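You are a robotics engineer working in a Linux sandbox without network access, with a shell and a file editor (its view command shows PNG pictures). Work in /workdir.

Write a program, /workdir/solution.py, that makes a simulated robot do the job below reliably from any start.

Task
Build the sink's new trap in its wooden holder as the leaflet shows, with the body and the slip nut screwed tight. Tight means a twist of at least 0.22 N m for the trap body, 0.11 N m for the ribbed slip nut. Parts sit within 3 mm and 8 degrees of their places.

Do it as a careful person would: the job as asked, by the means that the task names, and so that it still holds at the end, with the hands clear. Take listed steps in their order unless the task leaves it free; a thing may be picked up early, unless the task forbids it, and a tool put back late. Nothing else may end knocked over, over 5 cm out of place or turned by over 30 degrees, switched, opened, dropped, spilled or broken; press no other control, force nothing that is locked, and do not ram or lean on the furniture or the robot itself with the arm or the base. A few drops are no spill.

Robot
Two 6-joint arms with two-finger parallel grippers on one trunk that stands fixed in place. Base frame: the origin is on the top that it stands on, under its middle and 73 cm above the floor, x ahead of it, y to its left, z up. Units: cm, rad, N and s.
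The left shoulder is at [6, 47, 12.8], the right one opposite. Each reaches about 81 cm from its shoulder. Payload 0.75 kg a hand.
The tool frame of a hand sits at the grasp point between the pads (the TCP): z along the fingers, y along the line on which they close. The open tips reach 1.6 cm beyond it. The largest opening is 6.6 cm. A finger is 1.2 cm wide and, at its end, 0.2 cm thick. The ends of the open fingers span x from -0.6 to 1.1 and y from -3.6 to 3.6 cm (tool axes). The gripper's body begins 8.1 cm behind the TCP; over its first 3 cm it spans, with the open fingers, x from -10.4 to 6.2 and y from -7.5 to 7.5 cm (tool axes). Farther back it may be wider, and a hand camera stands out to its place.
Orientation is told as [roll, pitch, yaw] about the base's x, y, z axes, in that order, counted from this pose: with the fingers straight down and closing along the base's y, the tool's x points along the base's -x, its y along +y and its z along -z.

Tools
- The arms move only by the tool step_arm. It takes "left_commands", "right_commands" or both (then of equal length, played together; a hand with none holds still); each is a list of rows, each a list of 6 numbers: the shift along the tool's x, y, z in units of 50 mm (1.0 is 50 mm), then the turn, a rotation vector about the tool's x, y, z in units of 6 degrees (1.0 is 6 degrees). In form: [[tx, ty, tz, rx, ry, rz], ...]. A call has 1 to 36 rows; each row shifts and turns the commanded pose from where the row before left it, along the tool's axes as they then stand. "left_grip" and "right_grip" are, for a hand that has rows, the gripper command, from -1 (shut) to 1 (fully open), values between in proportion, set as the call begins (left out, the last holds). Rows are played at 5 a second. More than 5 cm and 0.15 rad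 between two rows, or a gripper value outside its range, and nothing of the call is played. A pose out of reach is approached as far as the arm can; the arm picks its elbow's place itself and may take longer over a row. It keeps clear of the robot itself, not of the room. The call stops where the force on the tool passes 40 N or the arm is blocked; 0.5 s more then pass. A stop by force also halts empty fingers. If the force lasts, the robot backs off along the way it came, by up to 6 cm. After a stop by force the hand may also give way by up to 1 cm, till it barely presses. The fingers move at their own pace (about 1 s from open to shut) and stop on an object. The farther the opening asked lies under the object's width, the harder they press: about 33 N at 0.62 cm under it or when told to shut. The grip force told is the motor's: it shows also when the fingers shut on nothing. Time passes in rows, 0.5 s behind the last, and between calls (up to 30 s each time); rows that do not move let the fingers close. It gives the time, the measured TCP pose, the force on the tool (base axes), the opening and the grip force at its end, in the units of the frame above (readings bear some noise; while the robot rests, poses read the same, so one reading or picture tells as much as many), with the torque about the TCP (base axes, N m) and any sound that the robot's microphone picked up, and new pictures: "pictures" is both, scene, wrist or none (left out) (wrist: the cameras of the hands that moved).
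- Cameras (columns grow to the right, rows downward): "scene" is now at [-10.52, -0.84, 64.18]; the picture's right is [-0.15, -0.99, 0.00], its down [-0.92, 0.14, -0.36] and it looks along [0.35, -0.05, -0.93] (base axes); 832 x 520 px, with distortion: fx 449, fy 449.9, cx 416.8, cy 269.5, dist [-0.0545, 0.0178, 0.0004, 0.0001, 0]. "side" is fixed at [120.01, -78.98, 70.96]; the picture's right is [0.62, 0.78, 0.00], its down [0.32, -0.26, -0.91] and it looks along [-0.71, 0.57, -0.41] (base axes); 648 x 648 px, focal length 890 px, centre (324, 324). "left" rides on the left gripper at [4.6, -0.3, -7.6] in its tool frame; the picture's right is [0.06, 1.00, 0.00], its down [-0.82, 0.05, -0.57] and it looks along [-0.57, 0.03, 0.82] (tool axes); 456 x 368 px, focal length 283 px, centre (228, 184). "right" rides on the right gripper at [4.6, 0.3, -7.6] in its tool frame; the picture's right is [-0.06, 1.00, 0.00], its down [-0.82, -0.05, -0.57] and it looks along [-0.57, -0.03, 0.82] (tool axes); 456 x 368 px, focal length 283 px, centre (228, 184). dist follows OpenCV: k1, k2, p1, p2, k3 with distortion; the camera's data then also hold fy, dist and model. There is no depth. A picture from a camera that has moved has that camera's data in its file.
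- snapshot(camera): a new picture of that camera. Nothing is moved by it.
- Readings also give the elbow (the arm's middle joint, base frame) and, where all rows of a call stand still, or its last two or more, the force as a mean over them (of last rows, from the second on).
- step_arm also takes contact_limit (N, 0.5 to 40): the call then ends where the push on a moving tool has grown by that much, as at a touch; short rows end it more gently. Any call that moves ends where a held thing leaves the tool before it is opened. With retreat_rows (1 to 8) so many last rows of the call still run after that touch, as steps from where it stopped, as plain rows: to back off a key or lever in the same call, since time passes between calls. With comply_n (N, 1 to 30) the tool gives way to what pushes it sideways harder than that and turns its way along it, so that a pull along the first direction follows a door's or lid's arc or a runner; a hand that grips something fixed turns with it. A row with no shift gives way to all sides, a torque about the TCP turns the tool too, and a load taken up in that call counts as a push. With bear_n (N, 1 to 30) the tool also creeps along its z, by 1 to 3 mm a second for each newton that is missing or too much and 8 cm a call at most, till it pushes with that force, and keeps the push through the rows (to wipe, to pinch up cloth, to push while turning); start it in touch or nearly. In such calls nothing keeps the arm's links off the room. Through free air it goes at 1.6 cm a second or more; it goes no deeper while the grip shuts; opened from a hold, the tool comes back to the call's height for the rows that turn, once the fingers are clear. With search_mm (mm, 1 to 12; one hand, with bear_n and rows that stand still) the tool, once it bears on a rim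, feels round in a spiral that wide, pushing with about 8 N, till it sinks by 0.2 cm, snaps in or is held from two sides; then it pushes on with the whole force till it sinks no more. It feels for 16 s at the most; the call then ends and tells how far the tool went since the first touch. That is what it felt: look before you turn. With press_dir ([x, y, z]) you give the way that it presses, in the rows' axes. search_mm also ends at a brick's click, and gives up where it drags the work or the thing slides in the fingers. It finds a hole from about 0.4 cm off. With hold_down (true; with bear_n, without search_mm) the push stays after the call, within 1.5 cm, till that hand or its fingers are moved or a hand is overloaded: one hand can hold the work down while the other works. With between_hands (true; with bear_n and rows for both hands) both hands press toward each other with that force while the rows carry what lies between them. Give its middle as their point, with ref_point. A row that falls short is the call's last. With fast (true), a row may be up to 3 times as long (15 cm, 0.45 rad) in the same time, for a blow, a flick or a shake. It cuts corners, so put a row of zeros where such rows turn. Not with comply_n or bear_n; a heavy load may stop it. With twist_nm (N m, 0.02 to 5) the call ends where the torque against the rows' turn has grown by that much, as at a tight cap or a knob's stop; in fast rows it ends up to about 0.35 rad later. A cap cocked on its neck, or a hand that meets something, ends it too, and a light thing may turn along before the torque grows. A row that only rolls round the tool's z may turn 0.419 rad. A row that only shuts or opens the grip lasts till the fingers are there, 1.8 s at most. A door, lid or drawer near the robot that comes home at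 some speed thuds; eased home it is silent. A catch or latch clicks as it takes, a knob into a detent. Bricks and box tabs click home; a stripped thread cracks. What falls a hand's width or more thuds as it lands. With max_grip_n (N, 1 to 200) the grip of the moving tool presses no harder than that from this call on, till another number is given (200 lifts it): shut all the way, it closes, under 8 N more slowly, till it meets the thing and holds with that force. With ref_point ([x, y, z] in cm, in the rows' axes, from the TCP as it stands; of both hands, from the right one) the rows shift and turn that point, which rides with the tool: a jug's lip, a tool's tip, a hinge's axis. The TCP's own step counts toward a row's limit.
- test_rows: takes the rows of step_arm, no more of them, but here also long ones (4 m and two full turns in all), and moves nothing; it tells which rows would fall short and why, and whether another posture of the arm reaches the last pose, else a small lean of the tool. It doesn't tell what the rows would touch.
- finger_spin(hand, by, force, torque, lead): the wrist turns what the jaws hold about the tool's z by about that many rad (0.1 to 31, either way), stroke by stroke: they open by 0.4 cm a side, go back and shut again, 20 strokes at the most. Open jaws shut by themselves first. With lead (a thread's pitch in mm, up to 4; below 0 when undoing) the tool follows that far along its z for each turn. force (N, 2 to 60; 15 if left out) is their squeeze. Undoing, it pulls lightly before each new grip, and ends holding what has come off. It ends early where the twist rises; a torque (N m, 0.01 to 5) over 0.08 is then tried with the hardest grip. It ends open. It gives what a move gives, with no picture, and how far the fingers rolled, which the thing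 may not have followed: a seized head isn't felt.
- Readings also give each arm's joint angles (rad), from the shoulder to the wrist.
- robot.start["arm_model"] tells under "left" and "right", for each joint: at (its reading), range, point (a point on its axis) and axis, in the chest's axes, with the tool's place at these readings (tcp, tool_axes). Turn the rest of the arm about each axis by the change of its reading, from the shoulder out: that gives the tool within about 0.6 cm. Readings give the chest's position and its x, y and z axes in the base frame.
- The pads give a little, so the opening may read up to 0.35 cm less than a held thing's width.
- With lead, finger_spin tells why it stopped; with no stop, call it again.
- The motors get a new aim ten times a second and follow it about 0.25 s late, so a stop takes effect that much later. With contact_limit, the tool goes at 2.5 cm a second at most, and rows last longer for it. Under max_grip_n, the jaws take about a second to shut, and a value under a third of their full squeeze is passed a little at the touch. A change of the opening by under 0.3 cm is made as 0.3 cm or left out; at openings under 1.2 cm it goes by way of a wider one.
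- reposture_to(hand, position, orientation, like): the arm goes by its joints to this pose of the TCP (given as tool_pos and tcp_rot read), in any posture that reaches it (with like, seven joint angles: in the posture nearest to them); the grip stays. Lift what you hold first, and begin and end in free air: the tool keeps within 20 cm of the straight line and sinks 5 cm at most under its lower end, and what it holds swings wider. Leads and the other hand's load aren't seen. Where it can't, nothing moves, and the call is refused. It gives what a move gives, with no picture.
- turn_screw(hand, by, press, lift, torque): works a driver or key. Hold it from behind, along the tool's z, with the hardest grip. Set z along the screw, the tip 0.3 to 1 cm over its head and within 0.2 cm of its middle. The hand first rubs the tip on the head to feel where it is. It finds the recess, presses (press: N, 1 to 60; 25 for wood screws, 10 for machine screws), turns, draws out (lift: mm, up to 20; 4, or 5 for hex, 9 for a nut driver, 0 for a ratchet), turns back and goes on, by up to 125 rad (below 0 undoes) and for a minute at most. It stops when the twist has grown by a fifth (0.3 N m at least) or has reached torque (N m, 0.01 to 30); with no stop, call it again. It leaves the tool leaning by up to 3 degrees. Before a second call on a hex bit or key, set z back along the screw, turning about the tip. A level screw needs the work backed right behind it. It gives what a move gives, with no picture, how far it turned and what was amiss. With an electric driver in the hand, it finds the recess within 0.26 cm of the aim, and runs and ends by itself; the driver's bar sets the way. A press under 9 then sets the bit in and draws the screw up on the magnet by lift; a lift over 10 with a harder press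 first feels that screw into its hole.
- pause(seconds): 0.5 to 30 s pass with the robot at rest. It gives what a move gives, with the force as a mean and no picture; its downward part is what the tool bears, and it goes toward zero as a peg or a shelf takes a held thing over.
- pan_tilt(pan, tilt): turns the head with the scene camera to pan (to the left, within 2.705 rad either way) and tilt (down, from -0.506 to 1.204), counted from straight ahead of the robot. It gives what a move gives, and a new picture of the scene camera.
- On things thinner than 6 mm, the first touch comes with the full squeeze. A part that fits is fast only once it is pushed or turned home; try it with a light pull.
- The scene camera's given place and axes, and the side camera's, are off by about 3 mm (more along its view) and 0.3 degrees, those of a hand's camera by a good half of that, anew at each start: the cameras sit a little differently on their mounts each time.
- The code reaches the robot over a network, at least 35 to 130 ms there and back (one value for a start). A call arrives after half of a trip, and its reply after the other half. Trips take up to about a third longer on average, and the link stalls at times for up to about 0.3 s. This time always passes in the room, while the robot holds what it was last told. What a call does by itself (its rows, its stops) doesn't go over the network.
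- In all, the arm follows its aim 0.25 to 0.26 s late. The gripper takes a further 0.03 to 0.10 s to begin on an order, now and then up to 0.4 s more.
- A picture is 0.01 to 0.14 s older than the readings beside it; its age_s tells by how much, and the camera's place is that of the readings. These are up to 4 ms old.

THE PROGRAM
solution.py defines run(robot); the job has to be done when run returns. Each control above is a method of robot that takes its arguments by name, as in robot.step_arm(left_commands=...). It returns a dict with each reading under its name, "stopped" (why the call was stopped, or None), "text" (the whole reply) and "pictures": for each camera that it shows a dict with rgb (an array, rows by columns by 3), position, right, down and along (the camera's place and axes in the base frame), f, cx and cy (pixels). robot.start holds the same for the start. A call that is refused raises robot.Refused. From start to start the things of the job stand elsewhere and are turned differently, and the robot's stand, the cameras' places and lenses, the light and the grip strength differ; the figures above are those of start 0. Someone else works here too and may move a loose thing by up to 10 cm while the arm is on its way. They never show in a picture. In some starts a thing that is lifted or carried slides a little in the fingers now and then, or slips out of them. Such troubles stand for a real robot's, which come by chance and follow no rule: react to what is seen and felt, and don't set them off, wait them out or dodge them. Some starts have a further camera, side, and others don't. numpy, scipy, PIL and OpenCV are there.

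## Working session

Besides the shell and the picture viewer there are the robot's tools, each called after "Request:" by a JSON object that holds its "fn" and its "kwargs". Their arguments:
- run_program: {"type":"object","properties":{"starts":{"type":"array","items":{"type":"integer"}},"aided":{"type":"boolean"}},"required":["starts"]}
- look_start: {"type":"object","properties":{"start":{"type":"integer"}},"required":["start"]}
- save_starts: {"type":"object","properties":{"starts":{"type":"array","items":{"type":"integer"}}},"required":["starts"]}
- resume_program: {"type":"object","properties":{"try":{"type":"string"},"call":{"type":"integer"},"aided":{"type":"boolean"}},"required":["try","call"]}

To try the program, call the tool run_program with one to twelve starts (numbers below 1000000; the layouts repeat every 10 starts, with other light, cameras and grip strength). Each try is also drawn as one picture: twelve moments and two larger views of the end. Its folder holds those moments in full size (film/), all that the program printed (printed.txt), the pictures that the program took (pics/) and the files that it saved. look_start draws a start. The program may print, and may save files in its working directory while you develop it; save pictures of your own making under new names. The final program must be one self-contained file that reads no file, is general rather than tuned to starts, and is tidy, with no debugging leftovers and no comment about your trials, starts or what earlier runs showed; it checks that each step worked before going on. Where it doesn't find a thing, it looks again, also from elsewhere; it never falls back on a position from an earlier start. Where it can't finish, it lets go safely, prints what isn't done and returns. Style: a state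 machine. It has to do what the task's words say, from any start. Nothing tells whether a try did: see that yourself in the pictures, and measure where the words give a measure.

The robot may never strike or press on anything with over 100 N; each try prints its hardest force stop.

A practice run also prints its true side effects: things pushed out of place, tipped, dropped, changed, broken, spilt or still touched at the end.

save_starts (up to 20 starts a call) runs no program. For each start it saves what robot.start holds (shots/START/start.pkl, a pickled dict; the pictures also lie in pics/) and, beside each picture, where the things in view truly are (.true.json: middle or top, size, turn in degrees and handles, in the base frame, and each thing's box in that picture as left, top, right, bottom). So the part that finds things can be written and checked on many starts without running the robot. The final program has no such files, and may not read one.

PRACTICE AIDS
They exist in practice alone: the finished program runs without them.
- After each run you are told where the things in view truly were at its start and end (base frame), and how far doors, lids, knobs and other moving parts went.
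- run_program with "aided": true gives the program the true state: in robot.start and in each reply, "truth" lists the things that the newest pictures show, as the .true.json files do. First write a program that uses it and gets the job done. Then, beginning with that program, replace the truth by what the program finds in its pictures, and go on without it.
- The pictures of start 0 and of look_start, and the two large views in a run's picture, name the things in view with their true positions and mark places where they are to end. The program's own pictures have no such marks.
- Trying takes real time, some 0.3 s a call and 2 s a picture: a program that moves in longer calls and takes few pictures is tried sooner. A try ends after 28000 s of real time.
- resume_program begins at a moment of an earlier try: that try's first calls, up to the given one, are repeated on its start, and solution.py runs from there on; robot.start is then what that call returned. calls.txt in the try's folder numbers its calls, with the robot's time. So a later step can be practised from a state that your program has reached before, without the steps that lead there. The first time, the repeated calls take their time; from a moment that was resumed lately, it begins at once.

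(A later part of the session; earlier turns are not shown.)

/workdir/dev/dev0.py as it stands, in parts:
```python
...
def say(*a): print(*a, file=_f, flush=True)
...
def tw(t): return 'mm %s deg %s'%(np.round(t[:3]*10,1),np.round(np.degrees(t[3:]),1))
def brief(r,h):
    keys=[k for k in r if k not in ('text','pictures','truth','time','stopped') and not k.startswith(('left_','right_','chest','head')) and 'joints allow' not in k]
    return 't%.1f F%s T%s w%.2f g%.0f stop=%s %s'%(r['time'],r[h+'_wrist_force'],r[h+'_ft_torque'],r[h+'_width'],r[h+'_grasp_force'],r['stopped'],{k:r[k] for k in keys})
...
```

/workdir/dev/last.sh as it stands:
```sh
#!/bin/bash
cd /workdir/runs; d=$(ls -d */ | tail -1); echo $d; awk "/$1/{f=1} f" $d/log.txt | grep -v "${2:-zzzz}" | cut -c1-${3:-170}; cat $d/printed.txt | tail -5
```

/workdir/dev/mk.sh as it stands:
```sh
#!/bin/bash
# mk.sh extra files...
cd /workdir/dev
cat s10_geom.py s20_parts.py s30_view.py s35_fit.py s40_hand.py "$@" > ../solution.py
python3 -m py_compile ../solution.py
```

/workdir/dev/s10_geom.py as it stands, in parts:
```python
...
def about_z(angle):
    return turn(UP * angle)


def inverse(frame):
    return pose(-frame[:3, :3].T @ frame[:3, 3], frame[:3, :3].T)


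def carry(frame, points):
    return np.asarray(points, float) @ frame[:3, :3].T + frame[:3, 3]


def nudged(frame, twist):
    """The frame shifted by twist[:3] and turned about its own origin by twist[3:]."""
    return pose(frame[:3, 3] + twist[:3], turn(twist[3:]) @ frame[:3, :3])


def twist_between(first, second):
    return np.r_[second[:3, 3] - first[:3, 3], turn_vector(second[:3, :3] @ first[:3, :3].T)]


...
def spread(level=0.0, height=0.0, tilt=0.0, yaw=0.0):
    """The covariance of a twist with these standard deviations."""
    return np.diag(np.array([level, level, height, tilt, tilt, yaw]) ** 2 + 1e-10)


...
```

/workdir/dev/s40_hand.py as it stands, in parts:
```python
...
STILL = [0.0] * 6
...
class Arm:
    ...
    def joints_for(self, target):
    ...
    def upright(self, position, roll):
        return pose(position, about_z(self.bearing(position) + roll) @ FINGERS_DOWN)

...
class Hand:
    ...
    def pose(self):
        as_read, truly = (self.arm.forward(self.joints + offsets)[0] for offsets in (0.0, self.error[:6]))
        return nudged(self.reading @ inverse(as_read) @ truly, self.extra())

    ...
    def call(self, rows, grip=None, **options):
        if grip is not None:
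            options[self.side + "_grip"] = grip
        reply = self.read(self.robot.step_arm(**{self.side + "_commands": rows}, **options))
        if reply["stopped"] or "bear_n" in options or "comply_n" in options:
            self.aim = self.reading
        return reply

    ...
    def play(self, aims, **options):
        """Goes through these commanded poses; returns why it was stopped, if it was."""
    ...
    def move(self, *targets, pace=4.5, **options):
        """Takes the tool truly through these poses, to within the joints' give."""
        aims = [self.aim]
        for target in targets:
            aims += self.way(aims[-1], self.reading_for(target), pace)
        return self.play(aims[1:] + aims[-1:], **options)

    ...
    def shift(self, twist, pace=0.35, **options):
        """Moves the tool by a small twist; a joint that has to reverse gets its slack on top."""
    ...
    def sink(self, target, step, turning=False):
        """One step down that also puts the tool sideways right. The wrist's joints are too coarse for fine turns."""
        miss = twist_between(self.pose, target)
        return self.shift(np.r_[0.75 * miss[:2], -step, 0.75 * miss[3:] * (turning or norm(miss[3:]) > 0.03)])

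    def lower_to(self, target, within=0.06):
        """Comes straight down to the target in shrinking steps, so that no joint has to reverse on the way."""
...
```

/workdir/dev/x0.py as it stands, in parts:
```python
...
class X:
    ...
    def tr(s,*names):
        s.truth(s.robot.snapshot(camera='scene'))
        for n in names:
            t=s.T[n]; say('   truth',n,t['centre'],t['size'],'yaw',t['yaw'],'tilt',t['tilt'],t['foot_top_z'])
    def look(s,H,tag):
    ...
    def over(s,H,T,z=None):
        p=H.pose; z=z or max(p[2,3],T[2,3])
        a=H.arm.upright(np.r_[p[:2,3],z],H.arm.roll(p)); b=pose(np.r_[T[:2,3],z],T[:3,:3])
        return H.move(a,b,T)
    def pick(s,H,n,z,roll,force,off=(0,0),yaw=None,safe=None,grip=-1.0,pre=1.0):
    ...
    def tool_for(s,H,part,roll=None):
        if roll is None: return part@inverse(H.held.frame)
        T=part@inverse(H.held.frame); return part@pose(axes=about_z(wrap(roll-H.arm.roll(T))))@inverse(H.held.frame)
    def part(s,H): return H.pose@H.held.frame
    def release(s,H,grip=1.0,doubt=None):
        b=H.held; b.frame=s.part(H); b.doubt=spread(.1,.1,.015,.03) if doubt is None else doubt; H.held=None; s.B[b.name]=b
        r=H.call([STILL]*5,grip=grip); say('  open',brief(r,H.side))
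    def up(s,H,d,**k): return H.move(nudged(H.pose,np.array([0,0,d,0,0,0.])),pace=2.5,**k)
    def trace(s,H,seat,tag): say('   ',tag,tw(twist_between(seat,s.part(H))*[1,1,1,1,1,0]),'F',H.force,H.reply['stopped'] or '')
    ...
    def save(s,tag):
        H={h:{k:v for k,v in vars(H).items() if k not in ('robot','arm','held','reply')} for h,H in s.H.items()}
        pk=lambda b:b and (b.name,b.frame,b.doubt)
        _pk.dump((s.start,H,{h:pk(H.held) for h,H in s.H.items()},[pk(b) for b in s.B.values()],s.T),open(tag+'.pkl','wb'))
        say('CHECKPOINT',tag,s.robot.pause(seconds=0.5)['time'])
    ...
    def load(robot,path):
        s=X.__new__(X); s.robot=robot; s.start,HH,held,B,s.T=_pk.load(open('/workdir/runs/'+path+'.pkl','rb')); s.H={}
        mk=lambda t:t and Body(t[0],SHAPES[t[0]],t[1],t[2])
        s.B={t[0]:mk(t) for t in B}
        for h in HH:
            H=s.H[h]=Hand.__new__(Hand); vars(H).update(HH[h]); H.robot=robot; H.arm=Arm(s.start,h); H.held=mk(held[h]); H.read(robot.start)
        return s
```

```bash
/workdir/dev/last.sh . "^right_\|^chest\|^head\|^left_\|seal \[" 230
```

```text
017_start7/
   truth body [-3.2, -21.5, 3.4] [8.2, 5.7, 6.8] yaw 175.0 tilt 0 [0.0, 6.8]
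  look 1 body_hover q0.79 pipe 0.80/87 washer 0.78/51 holder 0.68/213 cup 0.91/113 seal 0.73/71 body 0.85/189 hand chg mm [-0.6 -0.2  0.3] deg [ 0.1 -0.3 -0. ] 0.9s
  look 2 body_near q0.79 pipe 0.74/92 washer 0.75/52 holder 0.75/212 cup 0.90/122 seal 0.62/74 body 0.86/219 hand chg mm [-0.2  0.1 -0.4] deg [-0. -0. -0.] 1.2s
      sh want [  0.2   1.5 -16. ] got [  1.2   0.3 -16.4] | dq  -4  29  31 -56 | cmd  -4  29  31 -56 | moved  -5  31  29 -61 | lag  -3   7   0   2
      sh want [-0.7  1.2 -6.2] got [-1.5  1.3 -6.1] | dq  -1  13  11 -19 | cmd  -1  13  11 -19 | moved  -2  13  11 -14 | lag  -2   7   0  -2
      sh want [ 0.5  0.2 -2.6] got [ 0.5  0.2 -2.5] | dq   1   6   3 -10 | cmd   1   6   3 -10 | moved  -2   7   3 -10 | lag   1   6   0  -2
      sh want [ 0.   0.1 -1.8] got [-0.5 -0.7 -2.2] | dq   0   4   3  -7 | cmd   0   4   3  -7 | moved   0   3   4  -7 | lag   1   7  -0  -2
      sh want [ 0.5  0.6 -1. ] got [ 0.1  0.2 -1.4] | dq   2   3   0  -4 | cmd   8   3   0  -4 | moved   0   4   3  -6 | lag   9   6  -3   0
  look 3 body_close q0.75 pipe 0.45/38 holder 0.77/222 cup 0.80/41 seal 0.67/9 body 0.76/265 hand chg mm [-0.  -0.1 -0.1] deg [-0. -0. -0.] 0.9s
      sh want [ 0.4  0.4 -4.9] got [ 0.4  0.8 -4.3] | dq   3   9   9 -22 | cmd   3   9   9 -22 | moved   6   7   7 -21 | lag   6   9  -1  -0
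      sh want [ 0.1 -0.2 -3.8] got [ 1.1  0.1 -4.2] | dq  -1   8   7 -15 | cmd  -1   8   7 -15 | moved   0  12   5 -15 | lag   5   5   1  -0
      sh want [-0.8 -0.2 -1. ] got [-0.8 -0.1 -0.9] | dq  -1  -0   4  -4 | cmd  -1  -0   4  -4 | moved   0   0   2  -4 | lag   4   5   3  -0
  look 4 body_at q0.74 pipe 0.52/33 holder 0.77/221 cup 0.81/27 body 0.73/298 hand chg mm [-0.   0.2  0.1] deg [-0.  0. -0.] 0.6s
  at mm [-0.4  0.5 -1.1] deg [ 0.  -0.1  0.3]
  grip t187.0 F[0.0, 1.1, 3.3] T[0.05, -0.12, 0.0] w3.98 g32 stop=None {}
  held 5 body q0.66 242 in tool [ 0.05 -0.01  6.26] axis [ 0.07 -0.06] chg mm [-0.  -0.8 -0.2] deg [ 0.1 -0.2  0.2]
  look 6 body_grip q0.78 pipe 0.54/35 holder 0.85/137 cup 0.78/9 hand chg mm [ 0.  -0.1  0. ] deg [-0. -0. -0.] 0.9s
  held 7 body q0.69 242 in tool [ 0.05 -0.    6.26] axis [ 0.02 -0.08] chg mm [ 0.  0. -0.] deg [-0.  0. -0.]
  look 8 body_up q0.77 pipe 0.81/78 washer 0.73/51 holder 0.75/112 cup 0.86/28 seal 0.74/23 hand chg mm [-0.   0.   0.2] deg [-0.1 -0.   0. ] 0.9s
  up t189.7 F[0.0, 0.6, -3.0] T[0.05, 0.04, 0.05] w3.98 g32 stop=None {}
  held 9 body q0.75 244 in tool [0.07 0.   6.27] axis [-0.16 -0.18] chg mm [0.1 0.1 0.1] deg [-0.1  0.2 -0. ]
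  look 10 body_back q0.72 fitting 0.55/73 nut 0.88/25 holder 0.84/74 hand chg mm [0.3 0.1 0.4] deg [0.1 0.  0.1] 1.3s
  held 11 body q0.74 244 in tool [0.08 0.01 6.27] axis [-0.28 -0.22] chg mm [0.1 0.  0. ] deg [-0.   0.1 -0. ]
  look 12 body_over q0.73 washer 0.85/39 fitting 0.63/79 holder 0.75/51 cup 0.58/24 seal 0.88/42 hand chg mm [ 0.1  0.5 -0.2] deg [ 0.  0. -0.] 1.1s
      sh want [  0.2   0.2 -17.3] got [ -0.4   0.2 -17.7] | dq  -2  11  43 -51 | cmd  -3  11  43 -51 | moved   0   8  45 -54 | lag  -6  10   0  -2
      sh want [ 0.5  0.  -6.7] got [ 0.5 -0.9 -6. ] | dq  -3   8  12 -17 | cmd  -3   8  12 -17 | moved  -3   7  11 -15 | lag  -5  11   1  -4
      sh want [ 0.1  0.7 -3.1] got [ 0.2  0.  -3.5] | dq   2   3   7  -9 | cmd   9   3   7  -9 | moved   0   4   8 -11 | lag   3   9  -0  -3
      sh want [ 0.   0.7 -1. ] got [ 0.1  0.2 -0.7] | dq   2   1   2  -3 | cmd   2   1   2  -3 | moved   0   2   0  -3 | lag   5   8   2  -3
      sh want [-0.   0.5 -1. ] got [ 0.5  0.3 -0.8] | dq   1   1   2  -3 | cmd   1   1   2  -3 | moved   2   1   0   0 | lag   4   8   4  -6
      sh want [-0.4  0.3 -1. ] got [-0.7  0.8 -2.2] | dq   1  -0   4  -4 | cmd   1  -0   4  -4 | moved   1   0   7  -7 | lag   4   7   1  -2
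    low mm [-0.4 -0.2 18. ] deg [-0.1  0.1 -0. ] F [0.5 1.7 2.1] 
  held 13 body q0.75 243 in tool [0.07 0.   6.27] axis [-0.24 -0.19] chg mm [-0. -0.  0.] deg [ 0. -0. -0.]
  look 14 body_pre q0.73 washer 0.84/25 fitting 0.63/84 holder 0.78/68 cup 0.67/24 seal 0.84/32 hand chg mm [ 0.  -0.  -0.1] deg [0. 0. 0.] 1.0s
      sh want [ 0.2 -0.3 -2. ] got [ 0.3  0.2 -0.8] | dq  -1   2   4  -6 | cmd  -1   2   4  -6 | moved   0   0   2  -4 | lag   3  10   3  -4
    in mm [-0.4  0.2 17.1] deg [ 0.1  0.2 -0. ] F [0.8 1.5 1.9] 
      sh want [-0.  -0.4 -2. ] got [ 0.  -0.2 -1.6] | dq  -1   2   5  -6 | cmd  -1   2   5  -6 | moved   0   2   4  -5 | lag   2   9   4  -5
    in mm [-0.2  0.2 15.5] deg [ 0.1  0.2 -0. ] F [-0.4  0.4  1.9] 
      sh want [-0.  -0.3 -2. ] got [ 0.3  0.4 -2.7] | dq  -1   2   5  -6 | cmd  -1   2   5  -6 | moved   0   2   5  -9 | lag   1   9   3  -3
    in mm [-0.6  0.6 12.8] deg [ 0.1  0.2 -0. ] F [0.  1.3 1.2] 
      sh want [-0.3 -0.5 -2. ] got [ 0.2 -0.1 -1.2] | dq  -1   1   6  -7 | cmd  -6   1   6  -7 | moved  -1   2   3  -5 | lag  -4   7   6  -4
    in mm [-0.4  0.9 11.6] deg [ 0.2  0.3 -0. ] F [-0.2  2.5  6.1] 
      sh want [ 0.  0. -2.] got [ 0.6  0.  -0.2] | dq  -0   2   4  -6 | cmd   0   2   4  -6 | moved   0   0   0  -3 | lag  -4   9  11  -7
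    in mm [-0.4  1.7 11.4] deg [ 0.3  0.5 -0. ] F [-0.8  3.6 10.7] 
  held 15 body q0.72 250 in tool [ 0.16 -0.01  6.26] axis [-1.13 -0.09] chg mm [ 0.8 -0.1 -0.1] deg [0.1 0.9 0. ]
  look 16 body_in q0.66 washer 0.92/26 fitting 0.60/85 holder 0.85/72 cup 0.60/25 seal 0.25/36 hand chg mm [ 0.2 -0.4 -0. ] deg [ 0. -0.  0.] 0.9s
   truth body [13.2, -5.9, 9.7] [8.2, 5.7, 6.8] yaw -127.0 tilt 0 [6.3, 13.2]
CHECKPOINT body_in 211.8
t267.6 F[-0.2, -0.9, 0.8] T[0.11, -0.01, 0.06] w6.60 g0 stop=None {'fingers rolled': 6.004, 'strokes': 4}
 [-0.2, -0.9, 0.8]
fingers rolled: 6.004
strokes: 4
   truth body [13.6, -6.2, 9.5] [8.2, 5.7, 6.8] yaw -108.0 tilt 0 [6.1, 12.9]
   truth cup [14.0, -5.0, 3.6] [5.8, 5.8, 6.0] yaw -33.0 tilt 0 [0.6, 6.6]
t304.7 F[0.3, -4.1, -1.0] T[-0.08, 0.04, 0.05] w6.10 g0 stop=None {'fingers rolled': 6.004, 'strokes': 4}
: [0.3, -4.1, -1.0]
fingers rolled: 6.004
strokes: 4
   truth body [14.0, -6.3, 9.2] [8.2, 5.7, 6.8] yaw -89.0 tilt 0 [5.8, 12.6]
   truth cup [14.0, -5.0, 3.6] [5.8, 5.8, 6.0] yaw -33.0 tilt 0 [0.6, 6.6]
t366.8 F[-0.6, -0.5, 1.3] T[0.04, -0.01, 0.08] w6.55 g0 stop=None {'fingers rolled': 0.75, 'strokes': 4}
e: [-0.6, -0.5, 1.3]
fingers rolled: 0.75
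strokes: 4
   truth body [13.2, -6.0, 9.2] [8.2, 5.7, 6.8] yaw -129.0 tilt 0 [5.8, 12.6]
   truth cup [14.0, -5.0, 3.6] [5.8, 5.8, 6.0] yaw -33.0 tilt 0 [0.6, 6.6]
```

```bash
cd /workdir/runs/017_start7; tail -12 log.txt | cut -c1-200; ls film; tail -8 calls.txt; python3 - <<'E'
import cv2
a=cv2.imread('film.png'); print(a.shape); h=a.shape[0]; cv2.imwrite('/workdir/v/a.png',a[int(h*0.55):])
E
```

```text
right_width: 6.55
right_grasp_force: 0.1
right_joint angles: [1.382, 0.279, 0.0, 1.545, 0.028, 1.304, 2.585]
right_elbow: [8.6, -33.3, 39.99]
chest position: [0.01, 0.0, 12.81]
chest axes: [[1.0, 0.0, 0.0], [0.0, 1.0, 0.0], [0.0, 0.0, 1.0]]
head pan, tilt: [-0.236, 1.159]
fingers rolled: 0.75
strokes: 4
   truth body [13.2, -6.0, 9.2] [8.2, 5.7, 6.8] yaw -129.0 tilt 0 [5.8, 12.6]
   truth seal [14.0, -4.9, 5.4] [5.7, 5.7, 0.4] yaw 169.0 tilt 0 [5.2, 5.6]
   truth cup [14.0, -5.0, 3.6] [5.8, 5.8, 6.0] yaw -33.0 tilt 0 [0.6, 6.6]
00_106s.png
01_121s.png
02_137s.png
03_145s.png
04_161s.png
05_174s.png
06_195s.png
07_211s.png
08_268s.png
09_305s.png
10_367s.png
11_367s.png
175 210.7 s snapshot
176 211.8 s pause
177 267.6 s finger_spin
178 267.7 s snapshot
179 304.7 s finger_spin
180 304.8 s snapshot
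181 366.8 s finger_spin
182 366.8 s snapshot
(1000, 1280, 3)
```

View /workdir/v/a.png

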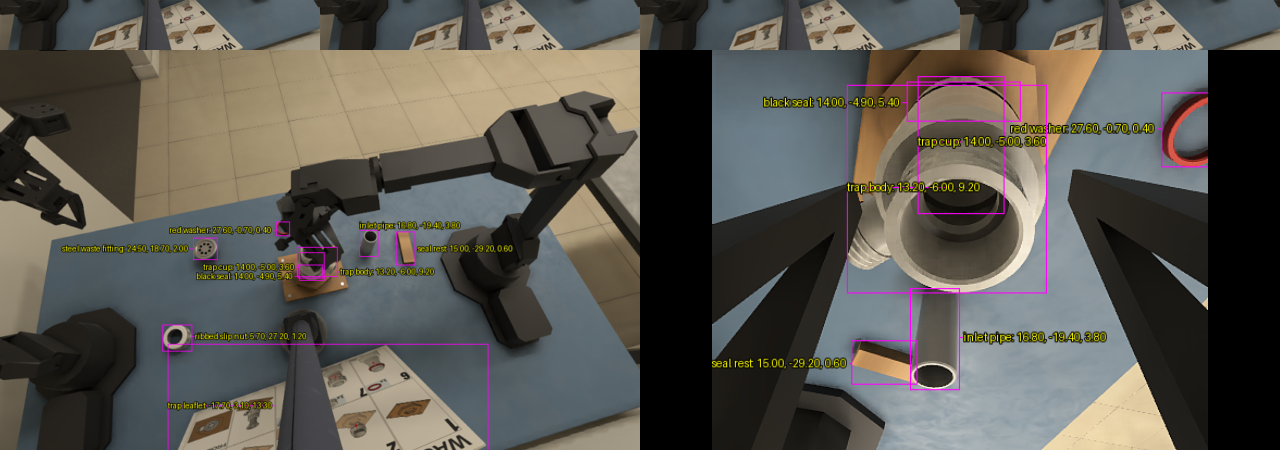

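```bash
cd /workdir/dev; cat > e7.py <<'E'
def roll(H,a,step=0.4,**k):
    n=max(1,math.ceil(abs(a)/step)); return H.play([H.aim@pose(axes=about_z(a*(i+1)/n)) for i in range(n)],**k)
def run(robot):
    x=X.load(robot,'017_start7/body_in'); H=x.H['right']; seat=x.B['cup'].frame@pose((0,0,4.6))
    say(H.reply.keys())
    done=False
    for stroke in range(7):
        for k in range(6 if stroke else 3):
            st=roll(H,0.8,twist_nm=0.3); say('   q6 %.2f'%H.joints[5],brief(H.reply,'right'),H.pose[:3,3])
            if st: done=True; break
        x.tr('body')
        if done: break
        b=H.held; x.release(H,5.2/3.3-1); roll(H,-4.8); x.look(H,'back'); say('body',tw(twist_between(seat,b.frame)),'hand off',tw(twist_between(b.frame@pose((0,0,6.3)),H.pose))[:24])
        m=twist_between(H.pose,b.frame@pose((0,0,6.3))); H.shift(np.r_[m[:3]*.8,0,0,0])
        H.call([STILL]*3,grip=-1.0); del x.B['body']; b.frame=inverse(H.pose)@b.frame; H.held=b; say('   regrip',brief(H.reply,'right'))
    x.save('stop')
    for k in range(8):
        roll(H,0.03); say('   q6 %.3f'%H.joints[5],'lag %.3f'%(H.arm.joints_for(H.aim)[5]-H.joints[5]),brief(H.reply,'right'))
        if abs(H.reply['right_ft_torque'][2])>0.5: break
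    x.tr('body','seal','cup')
E
./mk.sh dev0.py x0.py e7.py
```

```text
(no output)
```

Request:
{"fn": "resume_program", "kwargs": {"try": "017_start7", "call": 176, "aided": true}}

```text
start 7: the program ran to its end; ended at 317 s after 91 calls; force stops 0; side effects: trap body is still touched; picture: runs/018_start7/film.png
truly, at the start (base frame, cm): trap cup middle [24.9, -27.8, 3.0], turned -67.0 degrees; black seal middle [15.0, -29.1, 1.4], turned 81.0 degrees; inlet pipe middle [16.8, -19.4, 3.8], turned -154.0 degrees; red washer middle [27.6, -0.7, 0.4], turned 39.0 degrees; steel waste fitting middle [24.5, 18.7, 2.0], turned 140.0 degrees; trap body middle [1.1, -12.8, 3.4], turned 167.0 degrees; ribbed slip nut middle [5.7, 27.2, 1.2], turned 89.0 degrees; seal rest middle [15.0, -29.1, 0.6], turned 81.0 degrees
truly, at the end (base frame, cm): trap cup middle [14.3, -5.1, 3.8], turned -30.0 degrees; black seal middle [14.5, -5.2, 5.6], turned 173.0 degrees; inlet pipe middle [16.8, -19.4, 3.8], turned -154.0 degrees; red washer middle [27.6, -0.7, 0.4], turned 39.0 degrees; steel waste fitting middle [24.5, 18.7, 2.0], turned 140.0 degrees; trap body middle [14.1, -6.5, 9.5], turned -130.0 degrees; ribbed slip nut middle [5.7, 27.2, 1.2], turned 89.0 degrees; seal rest middle [15.0, -29.2, 0.6], turned 81.0 degrees; trap leaflet middle [-17.7, 3.1, 13.3], turned 95.0 degrees
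```

```bash
/workdir/dev/last.sh . "^dict" 200
```

```text
018_start7/
   q6 0.80 t212.8 F[0.1, 1.2, 9.2] T[-0.28, -0.04, 0.1] w3.98 g32 stop=None {} [14.07 -4.87 12.59]
   q6 1.60 t213.8 F[0.4, 0.7, 7.2] T[-0.18, -0.04, 0.08] w3.98 g32 stop=None {} [14.08 -4.92 12.54]
   q6 2.40 t214.8 F[-0.5, -0.3, 5.1] T[-0.07, 0.02, 0.06] w3.95 g31 stop=None {} [14.   -4.89 12.49]
   truth body [13.9, -3.7, 9.6] [8.2, 5.7, 6.8] yaw 96.0 tilt 0 [6.2, 13.1]
  open t217.6 F[-0.3, 1.1, 0.3] T[-0.07, 0.08, -0.01] w5.15 g0 stop=None {}
  look 1 back q0.52 holder 0.19/84 cup 0.62/29 seal 0.79/28 body 0.57/308 hand chg mm [-0.7  0.7  0.2] deg [0.2 0.2 0.1] 0.9s
body mm [ 0.2  2.1 10.6] deg [  0.3  -0.5 123.8] hand off mm [-0.8 -0.9 -0.3] deg 
   regrip t223.5 F[-1.2, -4.1, 3.8] T[-0.22, 0.01, -0.01] w3.95 g32 stop=None {}
   q6 -1.60 t224.5 F[-1.0, -6.7, 4.3] T[-0.16, -0.02, 0.1] w3.95 g32 stop=None {} [14.14 -4.94 12.57]
   q6 -0.80 t225.5 F[-1.8, -4.5, 2.2] T[-0.33, 0.15, 0.09] w3.95 g32 stop=None {} [14.05 -4.93 12.52]
   q6 -0.00 t226.5 F[-1.6, -3.5, 2.5] T[-0.34, 0.1, 0.08] w3.95 g32 stop=None {} [14.   -4.85 12.47]
   q6 0.80 t227.7 F[-0.6, -2.4, 3.3] T[-0.35, 0.07, 0.08] w3.95 g32 stop=None {} [14.   -4.88 12.43]
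   q6 1.60 t228.9 F[-1.6, -4.0, 1.2] T[-0.3, 0.0, 0.11] w3.95 g32 stop=None {} [14.05 -4.93 12.42]
   q6 2.40 t229.9 F[-2.6, -4.3, -0.5] T[-0.13, 0.12, 0.08] w3.95 g32 stop=None {} [14.01 -4.95 12.38]
   truth body [14.8, -4.0, 9.6] [8.2, 5.7, 6.8] yaw 54.0 tilt 1 [6.1, 13.0]
  open t231.8 F[-0.6, -2.8, 1.0] T[-0.05, 0.06, 0.06] w5.25 g0 stop=None {}
  look 2 back q0.49 holder 0.87/133 cup 0.55/31 seal 0.86/28 body 0.29/314 hand chg mm [ 0.4 -2.1  0.2] deg [-0.1 -0.2  0.2] 0.9s
body mm [ 1.5 -0.2  8. ] deg [   1.4   -1.4 -149.7] hand off mm [ 0.3 -0.3  1.6] deg 
   regrip t237.8 F[-1.5, -1.8, 2.9] T[0.16, -0.01, -0.07] w3.95 g30 stop=None {}
   q6 -1.60 t238.8 F[-0.1, -1.0, 7.0] T[-0.38, -0.09, 0.13] w3.95 g30 stop=None {} [14.3  -5.   12.45]
   q6 -0.81 t239.8 F[-0.7, -3.2, 3.0] T[-0.31, 0.08, 0.08] w3.95 g30 stop=None {} [14.23 -5.1  12.44]
   q6 -0.01 t240.8 F[-0.9, -2.2, 4.5] T[-0.27, -0.01, 0.12] w3.95 g30 stop=None {} [14.15 -5.03 12.4 ]
   q6 0.79 t241.8 F[-0.6, -1.9, 4.0] T[-0.36, 0.0, 0.1] w3.95 g30 stop=None {} [14.17 -5.03 12.38]
   q6 1.60 t242.8 F[-0.9, -2.3, 3.4] T[-0.45, -0.04, 0.15] w3.95 g30 stop=None {} [14.17 -5.08 12.35]
   q6 2.40 t243.8 F[-1.4, -1.2, 2.1] T[-0.35, 0.15, 0.1] w3.95 g30 stop=None {} [14.08 -5.04 12.3 ]
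   truth body [13.9, -6.4, 9.5] [8.2, 5.7, 6.8] yaw -103.0 tilt 1 [5.9, 13.0]
  open t245.7 F[0.3, 0.3, 1.3] T[-0.08, 0.02, 0.03] w5.25 g0 stop=None {}
  look 3 back q0.58 holder 0.91/139 cup 0.52/29 seal 0.63/30 body 0.43/301 hand chg mm [-0.7 -0.5  0.2] deg [0.2 0.2 0.2] 0.8s
body mm [ 1.9 -0.6  5.5] deg [  1.4  -0.8 -64.3] hand off mm [-0.7  1.7  2.6] deg 
   regrip t251.6 F[-0.7, 0.1, 5.5] T[-0.02, -0.09, -0.06] w3.95 g32 stop=None {}
   q6 -1.60 t252.6 F[-0.3, -2.4, 7.1] T[-0.33, -0.05, 0.11] w3.95 g32 stop=None {} [14.49 -5.12 12.35]
   q6 -0.81 t253.6 F[-1.4, -0.1, 5.0] T[-0.41, 0.15, 0.11] w3.95 g32 stop=None {} [14.26 -5.18 12.3 ]
   q6 0.00 t254.6 F[-1.7, -0.2, 5.0] T[-0.31, 0.17, 0.11] w3.95 g31 stop=None {} [14.15 -5.08 12.25]
   q6 0.79 t255.6 F[-1.3, -1.4, 3.4] T[-0.15, 0.12, 0.14] w3.95 g32 stop=None {} [14.19 -5.07 12.23]
   q6 1.59 t256.6 F[-1.8, -1.7, 4.1] T[-0.35, 0.06, 0.13] w3.95 g32 stop=None {} [14.15 -5.13 12.19]
   q6 2.40 t257.6 F[-1.9, -0.3, 4.0] T[-0.34, 0.26, 0.09] w3.95 g32 stop=None {} [14.07 -5.15 12.13]
   truth body [13.9, -3.9, 9.4] [8.2, 5.7, 6.8] yaw 102.0 tilt 1 [5.8, 12.9]
  open t259.5 F[-0.7, -1.3, 1.4] T[-0.07, -0.01, 0.02] w5.25 g0 stop=None {}
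  look 4 back q0.33 holder 0.79/159 cup 0.15/47 seal 0.28/67 body 0.14/315 hand chg mm [0. 0. 0.] deg [-0.  0. -0.] 1.1s
body mm [ 3.1 -4.8  3. ] deg [ 1.5 -0.7 21.7] hand off mm [6.4 6.5 3.8] deg [17
   regrip t265.9 F[3.0, 6.4, 7.5] T[0.08, 0.07, -0.04] w3.67 g32 stop=None {}
   q6 -1.59 t266.9 F[2.9, 2.3, 10.5] T[-0.45, 0.06, 0.11] w3.67 g31 stop=None {} [14.68 -5.47 12.28]
   q6 -0.80 t267.9 F[0.5, -4.9, 11.8] T[-0.42, 0.18, 0.17] w3.65 g30 stop=None {} [14.44 -5.76 12.16]
   q6 0.01 t268.9 F[-1.9, -3.1, 11.7] T[-0.69, 0.19, 0.12] w3.65 g31 stop=None {} [13.86 -5.83 12.14]
   q6 0.81 t269.9 F[-2.9, -3.1, 5.6] T[-0.33, 0.2, 0.1] w3.65 g31 stop=None {} [13.33 -5.57 12.1 ]
   q6 1.60 t270.9 F[-4.0, 0.6, 1.9] T[0.32, 0.17, 0.13] w3.65 g31 stop=None {} [13.21 -5.2  12.13]
   q6 2.40 t271.9 F[-1.1, 4.8, -0.1] T[0.76, 0.08, 0.13] w3.65 g30 stop=None {} [13.5  -4.84 12.17]
   truth body [15.4, -5.6, 9.3] [8.2, 5.7, 6.8] yaw -3.0 tilt 4 [5.6, 12.9]
  open t273.8 F[-1.1, -2.1, 2.5] T[0.05, 0.07, 0.05] w5.25 g0 stop=None {}
  look 5 back q0.50 holder 0.88/112 cup 0.37/35 seal 0.49/39 body 0.38/317 hand chg mm [ 0.3 -0.3 -0.2] deg [-0.2  0.4 -0. ] 0.9s
body mm [ 0.5 -1.6  4. ] deg [  0.5  -4.3 109.3] hand off mm [3.7 3.3 3.3] deg [ -
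   regrip t280.1 F[2.1, 6.0, 9.3] T[0.04, 0.01, -0.03] w3.95 g32 stop=None {}
   q6 -1.59 t281.2 F[1.8, 4.7, 10.8] T[-0.23, -0.09, 0.07] w3.95 g32 stop=None {} [14.12 -5.41 12.18]
   q6 -0.79 t282.2 F[1.6, 4.0, 10.6] T[-0.3, -0.08, 0.08] w3.95 g32 stop=None {} [14.02 -5.52 12.12]
   q6 0.01 t283.2 F[2.7, 2.2, 9.7] T[-0.29, -0.1, 0.12] w3.95 g32 stop=None {} [13.84 -5.53 12.08]
   q6 0.81 t284.2 F[0.4, 1.6, 5.1] T[0.12, -0.01, 0.1] w3.95 g32 stop=None {} [13.7  -5.44 12.04]
   q6 1.61 t285.2 F[0.9, 4.6, 8.2] T[0.03, 0.03, 0.12] w3.92 g32 stop=None {} [13.63 -5.3  12.03]
   q6 2.41 t286.2 F[0.7, 6.3, 4.3] T[0.31, -0.02, 0.09] w3.92 g32 stop=None {} [13.69 -5.23 12.01]
   truth body [15.2, -5.7, 9.2] [8.2, 5.7, 6.8] yaw -14.0 tilt 2 [5.7, 12.8]
  open t288.9 F[0.4, -0.6, -0.4] T[0.08, 0.02, -0.02] w5.22 g0 stop=None {}
  look 6 back q0.42 pipe 0.90/10 holder 0.84/130 cup 0.21/38 seal 0.24/70 body 0.28/283 hand chg mm [0. 0. 0.] deg [-0.  0.  0.] 0.8s
body mm [-1.5 -1.7  1.9] deg [  -0.5    5.5 -164.1] hand off mm [-4.1 -0.4  4.3] deg 
   regrip t295.1 F[-0.4, -3.9, 11.3] T[-0.11, -0.09, 0.05] w4.85 g32 stop=None {}
   q6 -1.59 t296.1 F[-0.2, -1.9, 14.4] T[-0.37, -0.05, 0.09] w4.85 g31 stop=None {} [13.9  -5.52 12.13]
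   q6 -0.80 t297.1 F[-1.5, 0.6, 12.6] T[-0.46, 0.21, 0.16] w4.83 g32 stop=None {} [13.76 -5.46 12.11]
   q6 0.01 t298.1 F[-0.7, 0.7, 8.6] T[0.05, 0.25, 0.1] w4.83 g31 stop=None {} [13.75 -5.28 12.09]
   q6 0.81 t299.1 F[0.4, 1.4, 7.0] T[0.19, 0.11, 0.11] w4.83 g32 stop=None {} [13.81 -5.27 12.04]
   q6 1.60 t300.1 F[0.0, 2.0, 5.3] T[0.33, 0.01, 0.09] w4.83 g32 stop=None {} [13.99 -5.3  11.92]
   q6 2.40 t301.1 F[0.2, 1.8, 9.2] T[0.06, -0.02, 0.09] w4.83 g32 stop=None {} [14.12 -5.45 11.88]
   truth body [15.2, -5.4, 9.2] [8.2, 5.7, 6.8] yaw -33.0 tilt 2 [5.7, 12.8]
  open t303.6 F[-0.2, -0.5, -0.7] T[0.02, 0.02, -0.01] w5.22 g0 stop=None {}
  look 7 back q0.37 holder 0.82/139 cup 0.26/50 seal 0.19/95 body 0.20/250 hand chg mm [0. 0. 0.] deg [-0.  0.  0.] 0.9s
body mm [-0.2 -5.4 -0.7] deg [ -0.7   2.1 -78.7] hand off mm [-2.7  1.8  7.1] deg 
   regrip t309.8 F[-0.2, -1.0, 17.3] T[-0.29, -0.15, -0.03] w4.88 g32 stop=None {}
CHECKPOINT stop 310.9
   q6 -2.368 lag 0.006 t311.6 F[-0.5, -1.1, 18.8] T[-0.37, -0.3, 0.12] w4.88 g31 stop=None {}
   q6 -2.337 lag 0.005 t312.5 F[0.2, -1.8, 18.5] T[-0.39, -0.27, 0.13] w4.88 g32 stop=None {}
   q6 -2.311 lag 0.009 t313.3 F[-0.3, -1.2, 19.1] T[-0.43, -0.26, 0.15] w4.88 g32 stop=None {}
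   q6 -2.283 lag 0.011 t314.1 F[-0.5, -1.3, 17.9] T[-0.42, -0.28, 0.14] w4.88 g31 stop=None {}
   q6 -2.243 lag 0.001 t314.9 F[-1.2, -1.2, 18.5] T[-0.41, -0.07, 0.13] w4.88 g31 stop=None {}
   q6 -2.217 lag 0.005 t315.7 F[-0.7, -1.9, 18.2] T[-0.41, -0.07, 0.18] w4.85 g31 stop=None {}
   q6 -2.192 lag 0.010 t316.5 F[-0.9, -3.9, 18.4] T[-0.46, -0.24, 0.15] w4.85 g31 stop=None {}
   q6 -2.164 lag 0.012 t317.3 F[-1.3, -3.3, 18.4] T[-0.46, -0.24, 0.17] w4.85 g30 stop=None {}
   truth body [14.1, -6.5, 9.5] [8.2, 5.7, 6.8] yaw -130.0 tilt 7 [5.8, 13.3]
   truth seal [14.5, -5.2, 5.6] [5.7, 5.7, 0.4] yaw 173.0 tilt 7 [4.9, 6.3]
   truth cup [14.3, -5.1, 3.8] [5.8, 5.8, 6.0] yaw -30.0 tilt 7 [0.4, 7.2]
```

```bash
cd /workdir/dev; cat > e7.py <<'E'
def roll(H,a,step=0.4,lead=0.0,**k):
    n=max(1,math.ceil(abs(a)/step)); return H.play([H.aim@pose((0,0,lead*a*(i+1)/n/2/math.pi),about_z(a*(i+1)/n)) for i in range(n)],**k)
def run(robot):
    x=X.load(robot,'017_start7/body_in'); H=x.H['right']; seat=x.B['cup'].frame@pose((0,0,4.6))
    done=False; del x.B['cup'],x.B['seal']
    roll(H,2.4,.14,.1); x.tr('body')
    b=H.held; x.release(H,5.2/3.3-1); x.up(H,1.5); 
    for stroke in range(7):
        roll(H,-4.8); 
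        if stroke==0:
            T=pose(np.r_[seat[:2,3],b.frame[2,3]+6.8],H.arm.upright(seat[:3,3],-H.joints[5])[:3,:3]); say(tw(H.lower_to(T)))
        b.doubt=spread(.1,.1,.02,.2); x.look(H,'back'); say('body',tw(twist_between(seat,b.frame)),'hand off',tw(twist_between(b.frame@pose((0,0,6.8)),H.pose))[:24])
        H.call([STILL]*3,grip=-1.0); del x.B['body']; b.frame=inverse(H.pose)@b.frame; H.held=b; say('   regrip',brief(H.reply,'right'))
        fine=x.part(H)[2,3]<6.0
        for k in range(24 if fine else 2):
            st=roll(H,.2 if fine else 2.4,.14,.27,twist_nm=0.3); say('   q6 %.2f'%H.joints[5],'lag %.3f'%(H.arm.joints_for(H.aim)[5]-H.joints[5]),H.reply['right_ft_torque'][2],H.force,H.pose[:3,3],st or '')
            if st or H.reply['right_ft_torque'][2]>0.3: done=True; break
        x.tr('body')
        if done: break
        x.release(H,5.2/3.3-1)
    x.save('stop')
    for k in range(14):
        roll(H,0.04); say('   q6 %.3f'%H.joints[5],'lag %.3f'%(H.arm.joints_for(H.aim)[5]-H.joints[5]),brief(H.reply,'right'))
        if k%3==0: x.tr('body')
    x.tr('body','seal','cup')
E
./mk.sh dev0.py x0.py e7.py
```

```text
(no output)
```

Request:
{"fn": "resume_program", "kwargs": {"try": "017_start7", "call": 176, "aided": true}}

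```text
start 7: the program ran to its end; ended at 295 s after 68 calls; force stops 0; side effects: trap body is still touched; picture: runs/019_start7/film.png
truly, at the start (base frame, cm): trap cup middle [24.9, -27.8, 3.0], turned -67.0 degrees; black seal middle [15.0, -29.1, 1.4], turned 81.0 degrees; inlet pipe middle [16.8, -19.4, 3.8], turned -154.0 degrees; red washer middle [27.6, -0.7, 0.4], turned 39.0 degrees; steel waste fitting middle [24.5, 18.7, 2.0], turned 140.0 degrees; trap body middle [1.1, -12.8, 3.4], turned 167.0 degrees; ribbed slip nut middle [5.7, 27.2, 1.2], turned 89.0 degrees; seal rest middle [15.0, -29.1, 0.6], turned 81.0 degrees
truly, at the end (base frame, cm): trap cup middle [14.0, -5.1, 3.7], turned -33.0 degrees; black seal middle [14.0, -5.1, 5.5], turned 168.0 degrees; inlet pipe middle [16.8, -19.4, 3.8], turned -154.0 degrees; red washer middle [27.6, -0.7, 0.4], turned 39.0 degrees; steel waste fitting middle [24.5, 18.7, 2.0], turned 140.0 degrees; trap body middle [15.0, -4.4, 9.1], turned 40.0 degrees; ribbed slip nut middle [5.7, 27.2, 1.2], turned 89.0 degrees; seal rest middle [15.0, -29.2, 0.6], turned 81.0 degrees; trap leaflet middle [-17.7, 3.1, 13.3], turned 95.0 degrees
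```

```bash
/workdir/dev/last.sh . "^dict" 150
```

```text
019_start7/
   truth body [13.9, -3.7, 9.6] [8.2, 5.7, 6.8] yaw 96.0 tilt 0 [6.2, 13.0]
  open t219.2 F[0.2, 0.8, 0.3] T[-0.02, 0.02, 0.01] w5.15 g0 stop=None {}
mm [-0.1 -0.2 -0.3] deg [-0.3  0.2 -0.5]
  look 1 back q0.74 holder 0.83/81 body 0.71/312 hand chg mm [-0.7 -1.2  0.1] deg [-0.1  0.1 -0.1] 0.8s
body mm [-0.3  0.2 10.5] deg [  0.2  -0.6 124.8] hand off mm [-0.3 -0.7  0.2] deg 
   regrip t230.4 F[1.5, 2.2, 1.6] T[-0.05, 0.05, 0.08] w4.00 g32 stop=None {}
   q6 0.03 lag 0.003 0.11 [0.7 3.8 3.4] [13.89 -5.08 12.95] 
   q6 2.42 lag 0.005 0.12 [-0.6  2.5  4.8] [13.94 -5.07 12.85] 
   truth body [12.7, -5.0, 9.4] [8.2, 5.7, 6.8] yaw -179.0 tilt 0 [6.0, 12.8]
  open t241.7 F[0.1, 0.5, 0.7] T[-0.06, 0.07, -0.01] w5.20 g0 stop=None {}
  look 2 back q0.79 pipe 0.80/10 holder 0.90/136 body 0.74/304 hand chg mm [ 0.1 -0.8  0.3] deg [0.  0.1 0.2] 0.8s
body mm [-0.2 -0.6  8.4] deg [  -0.1    0.6 -149.1] hand off mm [ 0.5 -1.8 -0.2] deg 
   regrip t246.4 F[0.3, -0.3, 0.8] T[0.01, 0.03, 0.02] w4.00 g32 stop=None {}
   q6 0.03 lag 0.003 0.12 [-0.4  2.   3.6] [13.78 -5.15 12.72] 
   q6 2.43 lag 0.003 0.13 [0.8 3.1 2.5] [13.99 -5.02 12.58] 
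   truth body [13.9, -6.2, 9.2] [8.2, 5.7, 6.8] yaw -93.0 tilt 0 [5.8, 12.6]
  open t256.7 F[0.0, 0.5, 1.4] T[0.06, 0.05, 0.06] w5.20 g0 stop=None {}
  look 3 back q0.81 pipe 1.00/8 holder 0.92/140 body 0.75/286 hand chg mm [-0.3 -0.2  0.3] deg [0.1 0.1 0.1] 0.9s
body mm [-0.4 -0.7  6. ] deg [  0.1   0.3 -63.7] hand off mm [ 0.4 -2.1 -1.3] deg 
   regrip t261.4 F[-0.5, -2.0, 0.7] T[-0.09, 0.05, -0.05] w4.00 g32 stop=None {}
   q6 -2.18 lag 0.005 0.09 [-0.6  1.8  1.8] [13.96 -5.26 12.48] 
   q6 -1.97 lag -0.002 0.1 [-0.1  0.8  1.6] [13.92 -5.26 12.46] 
   q6 -1.77 lag 0.004 0.1 [-0.4  0.7  1.5] [13.91 -5.26 12.47] 
   q6 -1.58 lag 0.005 0.15 [-0.5  2.1  0.5] [13.9  -5.25 12.46] 
   q6 -1.37 lag 0.001 0.1 [0.8 1.7 2.8] [13.89 -5.25 12.45] 
   q6 -1.18 lag 0.004 0.12 [-1.1  1.6  1.8] [13.87 -5.24 12.44] 
   q6 -0.97 lag 0.003 0.1 [0.3 0.9 1. ] [13.84 -5.23 12.43] 
   q6 -0.77 lag 0.000 0.11 [-0.8 -0.7  0. ] [13.83 -5.22 12.43] 
   q6 -0.57 lag 0.003 0.1 [-1.3 -1.3 -0.8] [13.81 -5.21 12.42] 
   q6 -0.38 lag 0.004 0.14 [-0.5  2.   0.8] [13.79 -5.19 12.41] 
   q6 -0.17 lag 0.002 0.11 [-0.2  1.9  1.3] [13.77 -5.18 12.43] 
   q6 0.03 lag 0.003 0.11 [ 0.2  2.3 -0.2] [13.76 -5.17 12.42] 
   q6 0.23 lag 0.003 0.13 [-1.3  1.3  0.7] [13.75 -5.15 12.4 ] 
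   q6 0.42 lag 0.004 0.12 [-1.4 -0.1  0.7] [13.73 -5.15 12.39] 
   q6 0.62 lag 0.005 0.14 [-0.9  1.3  0.2] [13.72 -5.11 12.39] 
   q6 0.82 lag 0.008 0.15 [-1.4  1.7  0.3] [13.71 -5.12 12.39] 
   q6 1.03 lag 0.002 0.13 [-0.8  1.1 -0.1] [13.71 -5.09 12.38] 
   q6 1.22 lag 0.005 0.08 [-1.1 -2.4  0.4] [13.72 -5.07 12.38] 
   q6 1.42 lag 0.006 0.1 [ 0.1 -0.5 -0.3] [13.73 -5.06 12.39] 
   q6 1.59 lag -0.000 -0.04 [1.2 0.8 0.6] [13.85 -5.08 12.38] stopped in row 2 (right hand): the torque grew by the amount asked; the commanded pose i
   truth body [14.8, -4.2, 9.1] [8.2, 5.7, 6.8] yaw 42.0 tilt 1 [5.6, 12.6]
CHECKPOINT stop 283.2
   q6 1.606 lag 0.026 t284.0 F[0.8, 1.2, 0.5] T[-0.12, 0.11, 0.54] w4.00 g32 stop=None {}
   truth body [14.8, -4.2, 9.1] [8.2, 5.7, 6.8] yaw 41.0 tilt 1 [5.6, 12.6]
   q6 1.642 lag 0.030 t284.9 F[0.8, -2.5, -2.4] T[0.21, -0.1, 0.58] w4.00 g32 stop=None {}
   q6 1.679 lag 0.033 t285.7 F[1.4, 1.0, 0.4] T[-0.17, -0.02, 0.58] w4.00 g32 stop=None {}
   q6 1.724 lag 0.028 t286.5 F[-0.2, 0.4, 0.8] T[-0.05, 0.03, 0.47] w4.00 g32 stop=None {}
   truth body [14.9, -4.2, 9.1] [8.2, 5.7, 6.8] yaw 40.0 tilt 1 [5.6, 12.5]
   q6 1.773 lag 0.019 t287.4 F[-0.8, -0.1, -1.6] T[0.17, -0.05, 0.31] w3.95 g31 stop=None {}
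   q6 1.812 lag 0.020 t288.2 F[0.2, 0.3, -1.7] T[0.21, 0.02, 0.38] w3.95 g31 stop=None {}
   q6 1.852 lag 0.020 t289.0 F[-0.6, 0.0, -0.4] T[0.14, -0.03, 0.46] w3.95 g30 stop=None {}
   truth body [15.0, -4.3, 9.1] [8.2, 5.7, 6.8] yaw 40.0 tilt 1 [5.6, 12.5]
   q6 1.883 lag 0.029 t290.0 F[0.9, 4.1, 1.5] T[-0.2, -0.01, 0.52] w3.95 g30 stop=None {}
   q6 1.918 lag 0.034 t290.8 F[0.3, -2.8, 0.3] T[0.19, -0.09, 0.6] w3.95 g30 stop=None {}
   q6 1.960 lag 0.032 t291.6 F[0.3, -2.4, 0.0] T[0.17, -0.03, 0.59] w3.95 g30 stop=None {}
   truth body [15.0, -4.3, 9.1] [8.2, 5.7, 6.8] yaw 40.0 tilt 1 [5.6, 12.5]
   q6 2.012 lag 0.020 t292.5 F[-2.0, -1.0, 0.2] T[0.08, 0.08, 0.45] w3.92 g30 stop=None {}
   q6 2.053 lag 0.019 t293.3 F[-0.1, 0.0, -0.9] T[0.17, 0.06, 0.34] w3.90 g29 stop=None {}
   q6 2.096 lag 0.016 t294.1 F[-0.1, 2.0, -0.3] T[0.07, 0.01, 0.32] w3.88 g28 stop=None {}
   truth body [15.0, -4.4, 9.1] [8.2, 5.7, 6.8] yaw 40.0 tilt 2 [5.5, 12.6]
   q6 2.129 lag 0.023 t295.0 F[0.3, 1.5, 0.5] T[0.0, 0.03, 0.42] w3.85 g27 stop=None {}
   truth body [15.0, -4.4, 9.1] [8.2, 5.7, 6.8] yaw 40.0 tilt 2 [5.5, 12.6]
   truth seal [14.0, -5.1, 5.5] [5.7, 5.7, 0.4] yaw 168.0 tilt 2 [5.1, 5.8]
   truth cup [14.0, -5.1, 3.7] [5.8, 5.8, 6.0] yaw -33.0 tilt 2 [0.5, 6.8]
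```

```bash
cd /workdir/dev; grep -n " 283.2 " ../runs/019_start7/calls.txt; cat >> x0.py <<'E'
def roll(H,a,step=0.4,lead=0.0,**k):
    n=max(1,math.ceil(abs(a)/step)); return H.play([H.aim@pose((0,0,lead*a*(i+1)/n/2/math.pi),about_z(a*(i+1)/n)) for i in range(n)],**k)
def insert(x,H,n,on,seat_z,entry,safe,fmax=9,step=0.25,depth=-1):
    seat=lambda:pose(carry(x.B[on].frame,[0,0,seat_z]))
    def tgt(up):
        s=x.B[on].frame@pose((0,0,seat_z+up)); return x.tool_for(H,s,0.0)
    T=tgt(entry+3); T[:3,3]+=T[:3,0]*4
    x.over(H,T,safe); x.B[on].doubt=x.B[on].doubt+spread(.05,.02,.01); x.look(H,n+'_back'); say('  target',x.B[on].frame[:3,3],np.degrees(x.B[on].frame[:2,2]))
    H.move(tgt(entry+4),tgt(entry+2.5),pace=2); x.look(H,n+'_over'); say('  target',x.B[on].frame[:3,3],np.degrees(x.B[on].frame[:2,2]))
    H.lower_to(tgt(entry+0.5)); x.look(H,n+'_pre'); S=x.B[on].frame@pose((0,0,seat_z)); x.trace(H,S,'low')
    for k in range(30):
        up=(x.part(H)-S)[2,3]
        H.sink(tgt(max(0,up-step)),step if up>entry-.6 or up<1 else .6) if H.force[2]<6 else H.shift([0,0,-step,0,0,0]); x.trace(H,S,'in')
        if H.force[2]>fmax or (x.part(H)-S)[2,3]<depth: break
    x.look(H,n+'_in'); x.tr(n)
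def transfer(x,H,n,z,force,to):
    x.pick(H,n,z,0,force,off=(0.25,0),safe=24); T=x.tool_for(H,pose(to),0.0); x.over(H,nudged(T,np.array([0,0,3,0,0,0.])),14); H.lower_to(T,.3); x.release(H,doubt=spread(.3)); x.B[n].frame=pose(to); x.up(H,10); H.move(H.arm.upright(np.array([24,34,26.]),0))
E
cat > e8.py <<'E'
def run(robot):
    x=X.load(robot,'019_start7/stop'); H=x.H['right']
    roll(H,0.05); say(brief(H.reply,'right')); x.release(H,5.2/3.3-1); x.up(H,6); x.look(H,'left')
    x.pick(H,'pipe',6.5,0,200,off=(0.25,0),safe=24)
    insert(x,H,'pipe','body',4.6,2.2,26,14); x.release(H,4.5/3.3-1,spread(.1,.1,.02)); x.up(H,4); x.look(H,'pipe_left'); x.tr('pipe','body'); say(x.B['pipe'].frame[:3,3],np.degrees(x.B['pipe'].frame[:2,2]))
    x.save('pipe')
    x.pick(H,'washer',1.75,0,5,off=(0.35,0),safe=24)
    insert(x,H,'washer','pipe',2.2,5.3,24); x.release(H,5.0/3.3-1); x.up(H,9); x.look(H,'washer_left'); x.tr('washer','pipe')
    H.move(H.arm.upright(np.array([20,-25,26.]),0))
    x.save('washer')
E
./mk.sh dev0.py x0.py e8.py
```

```text
224:224 283.2 s pause
```

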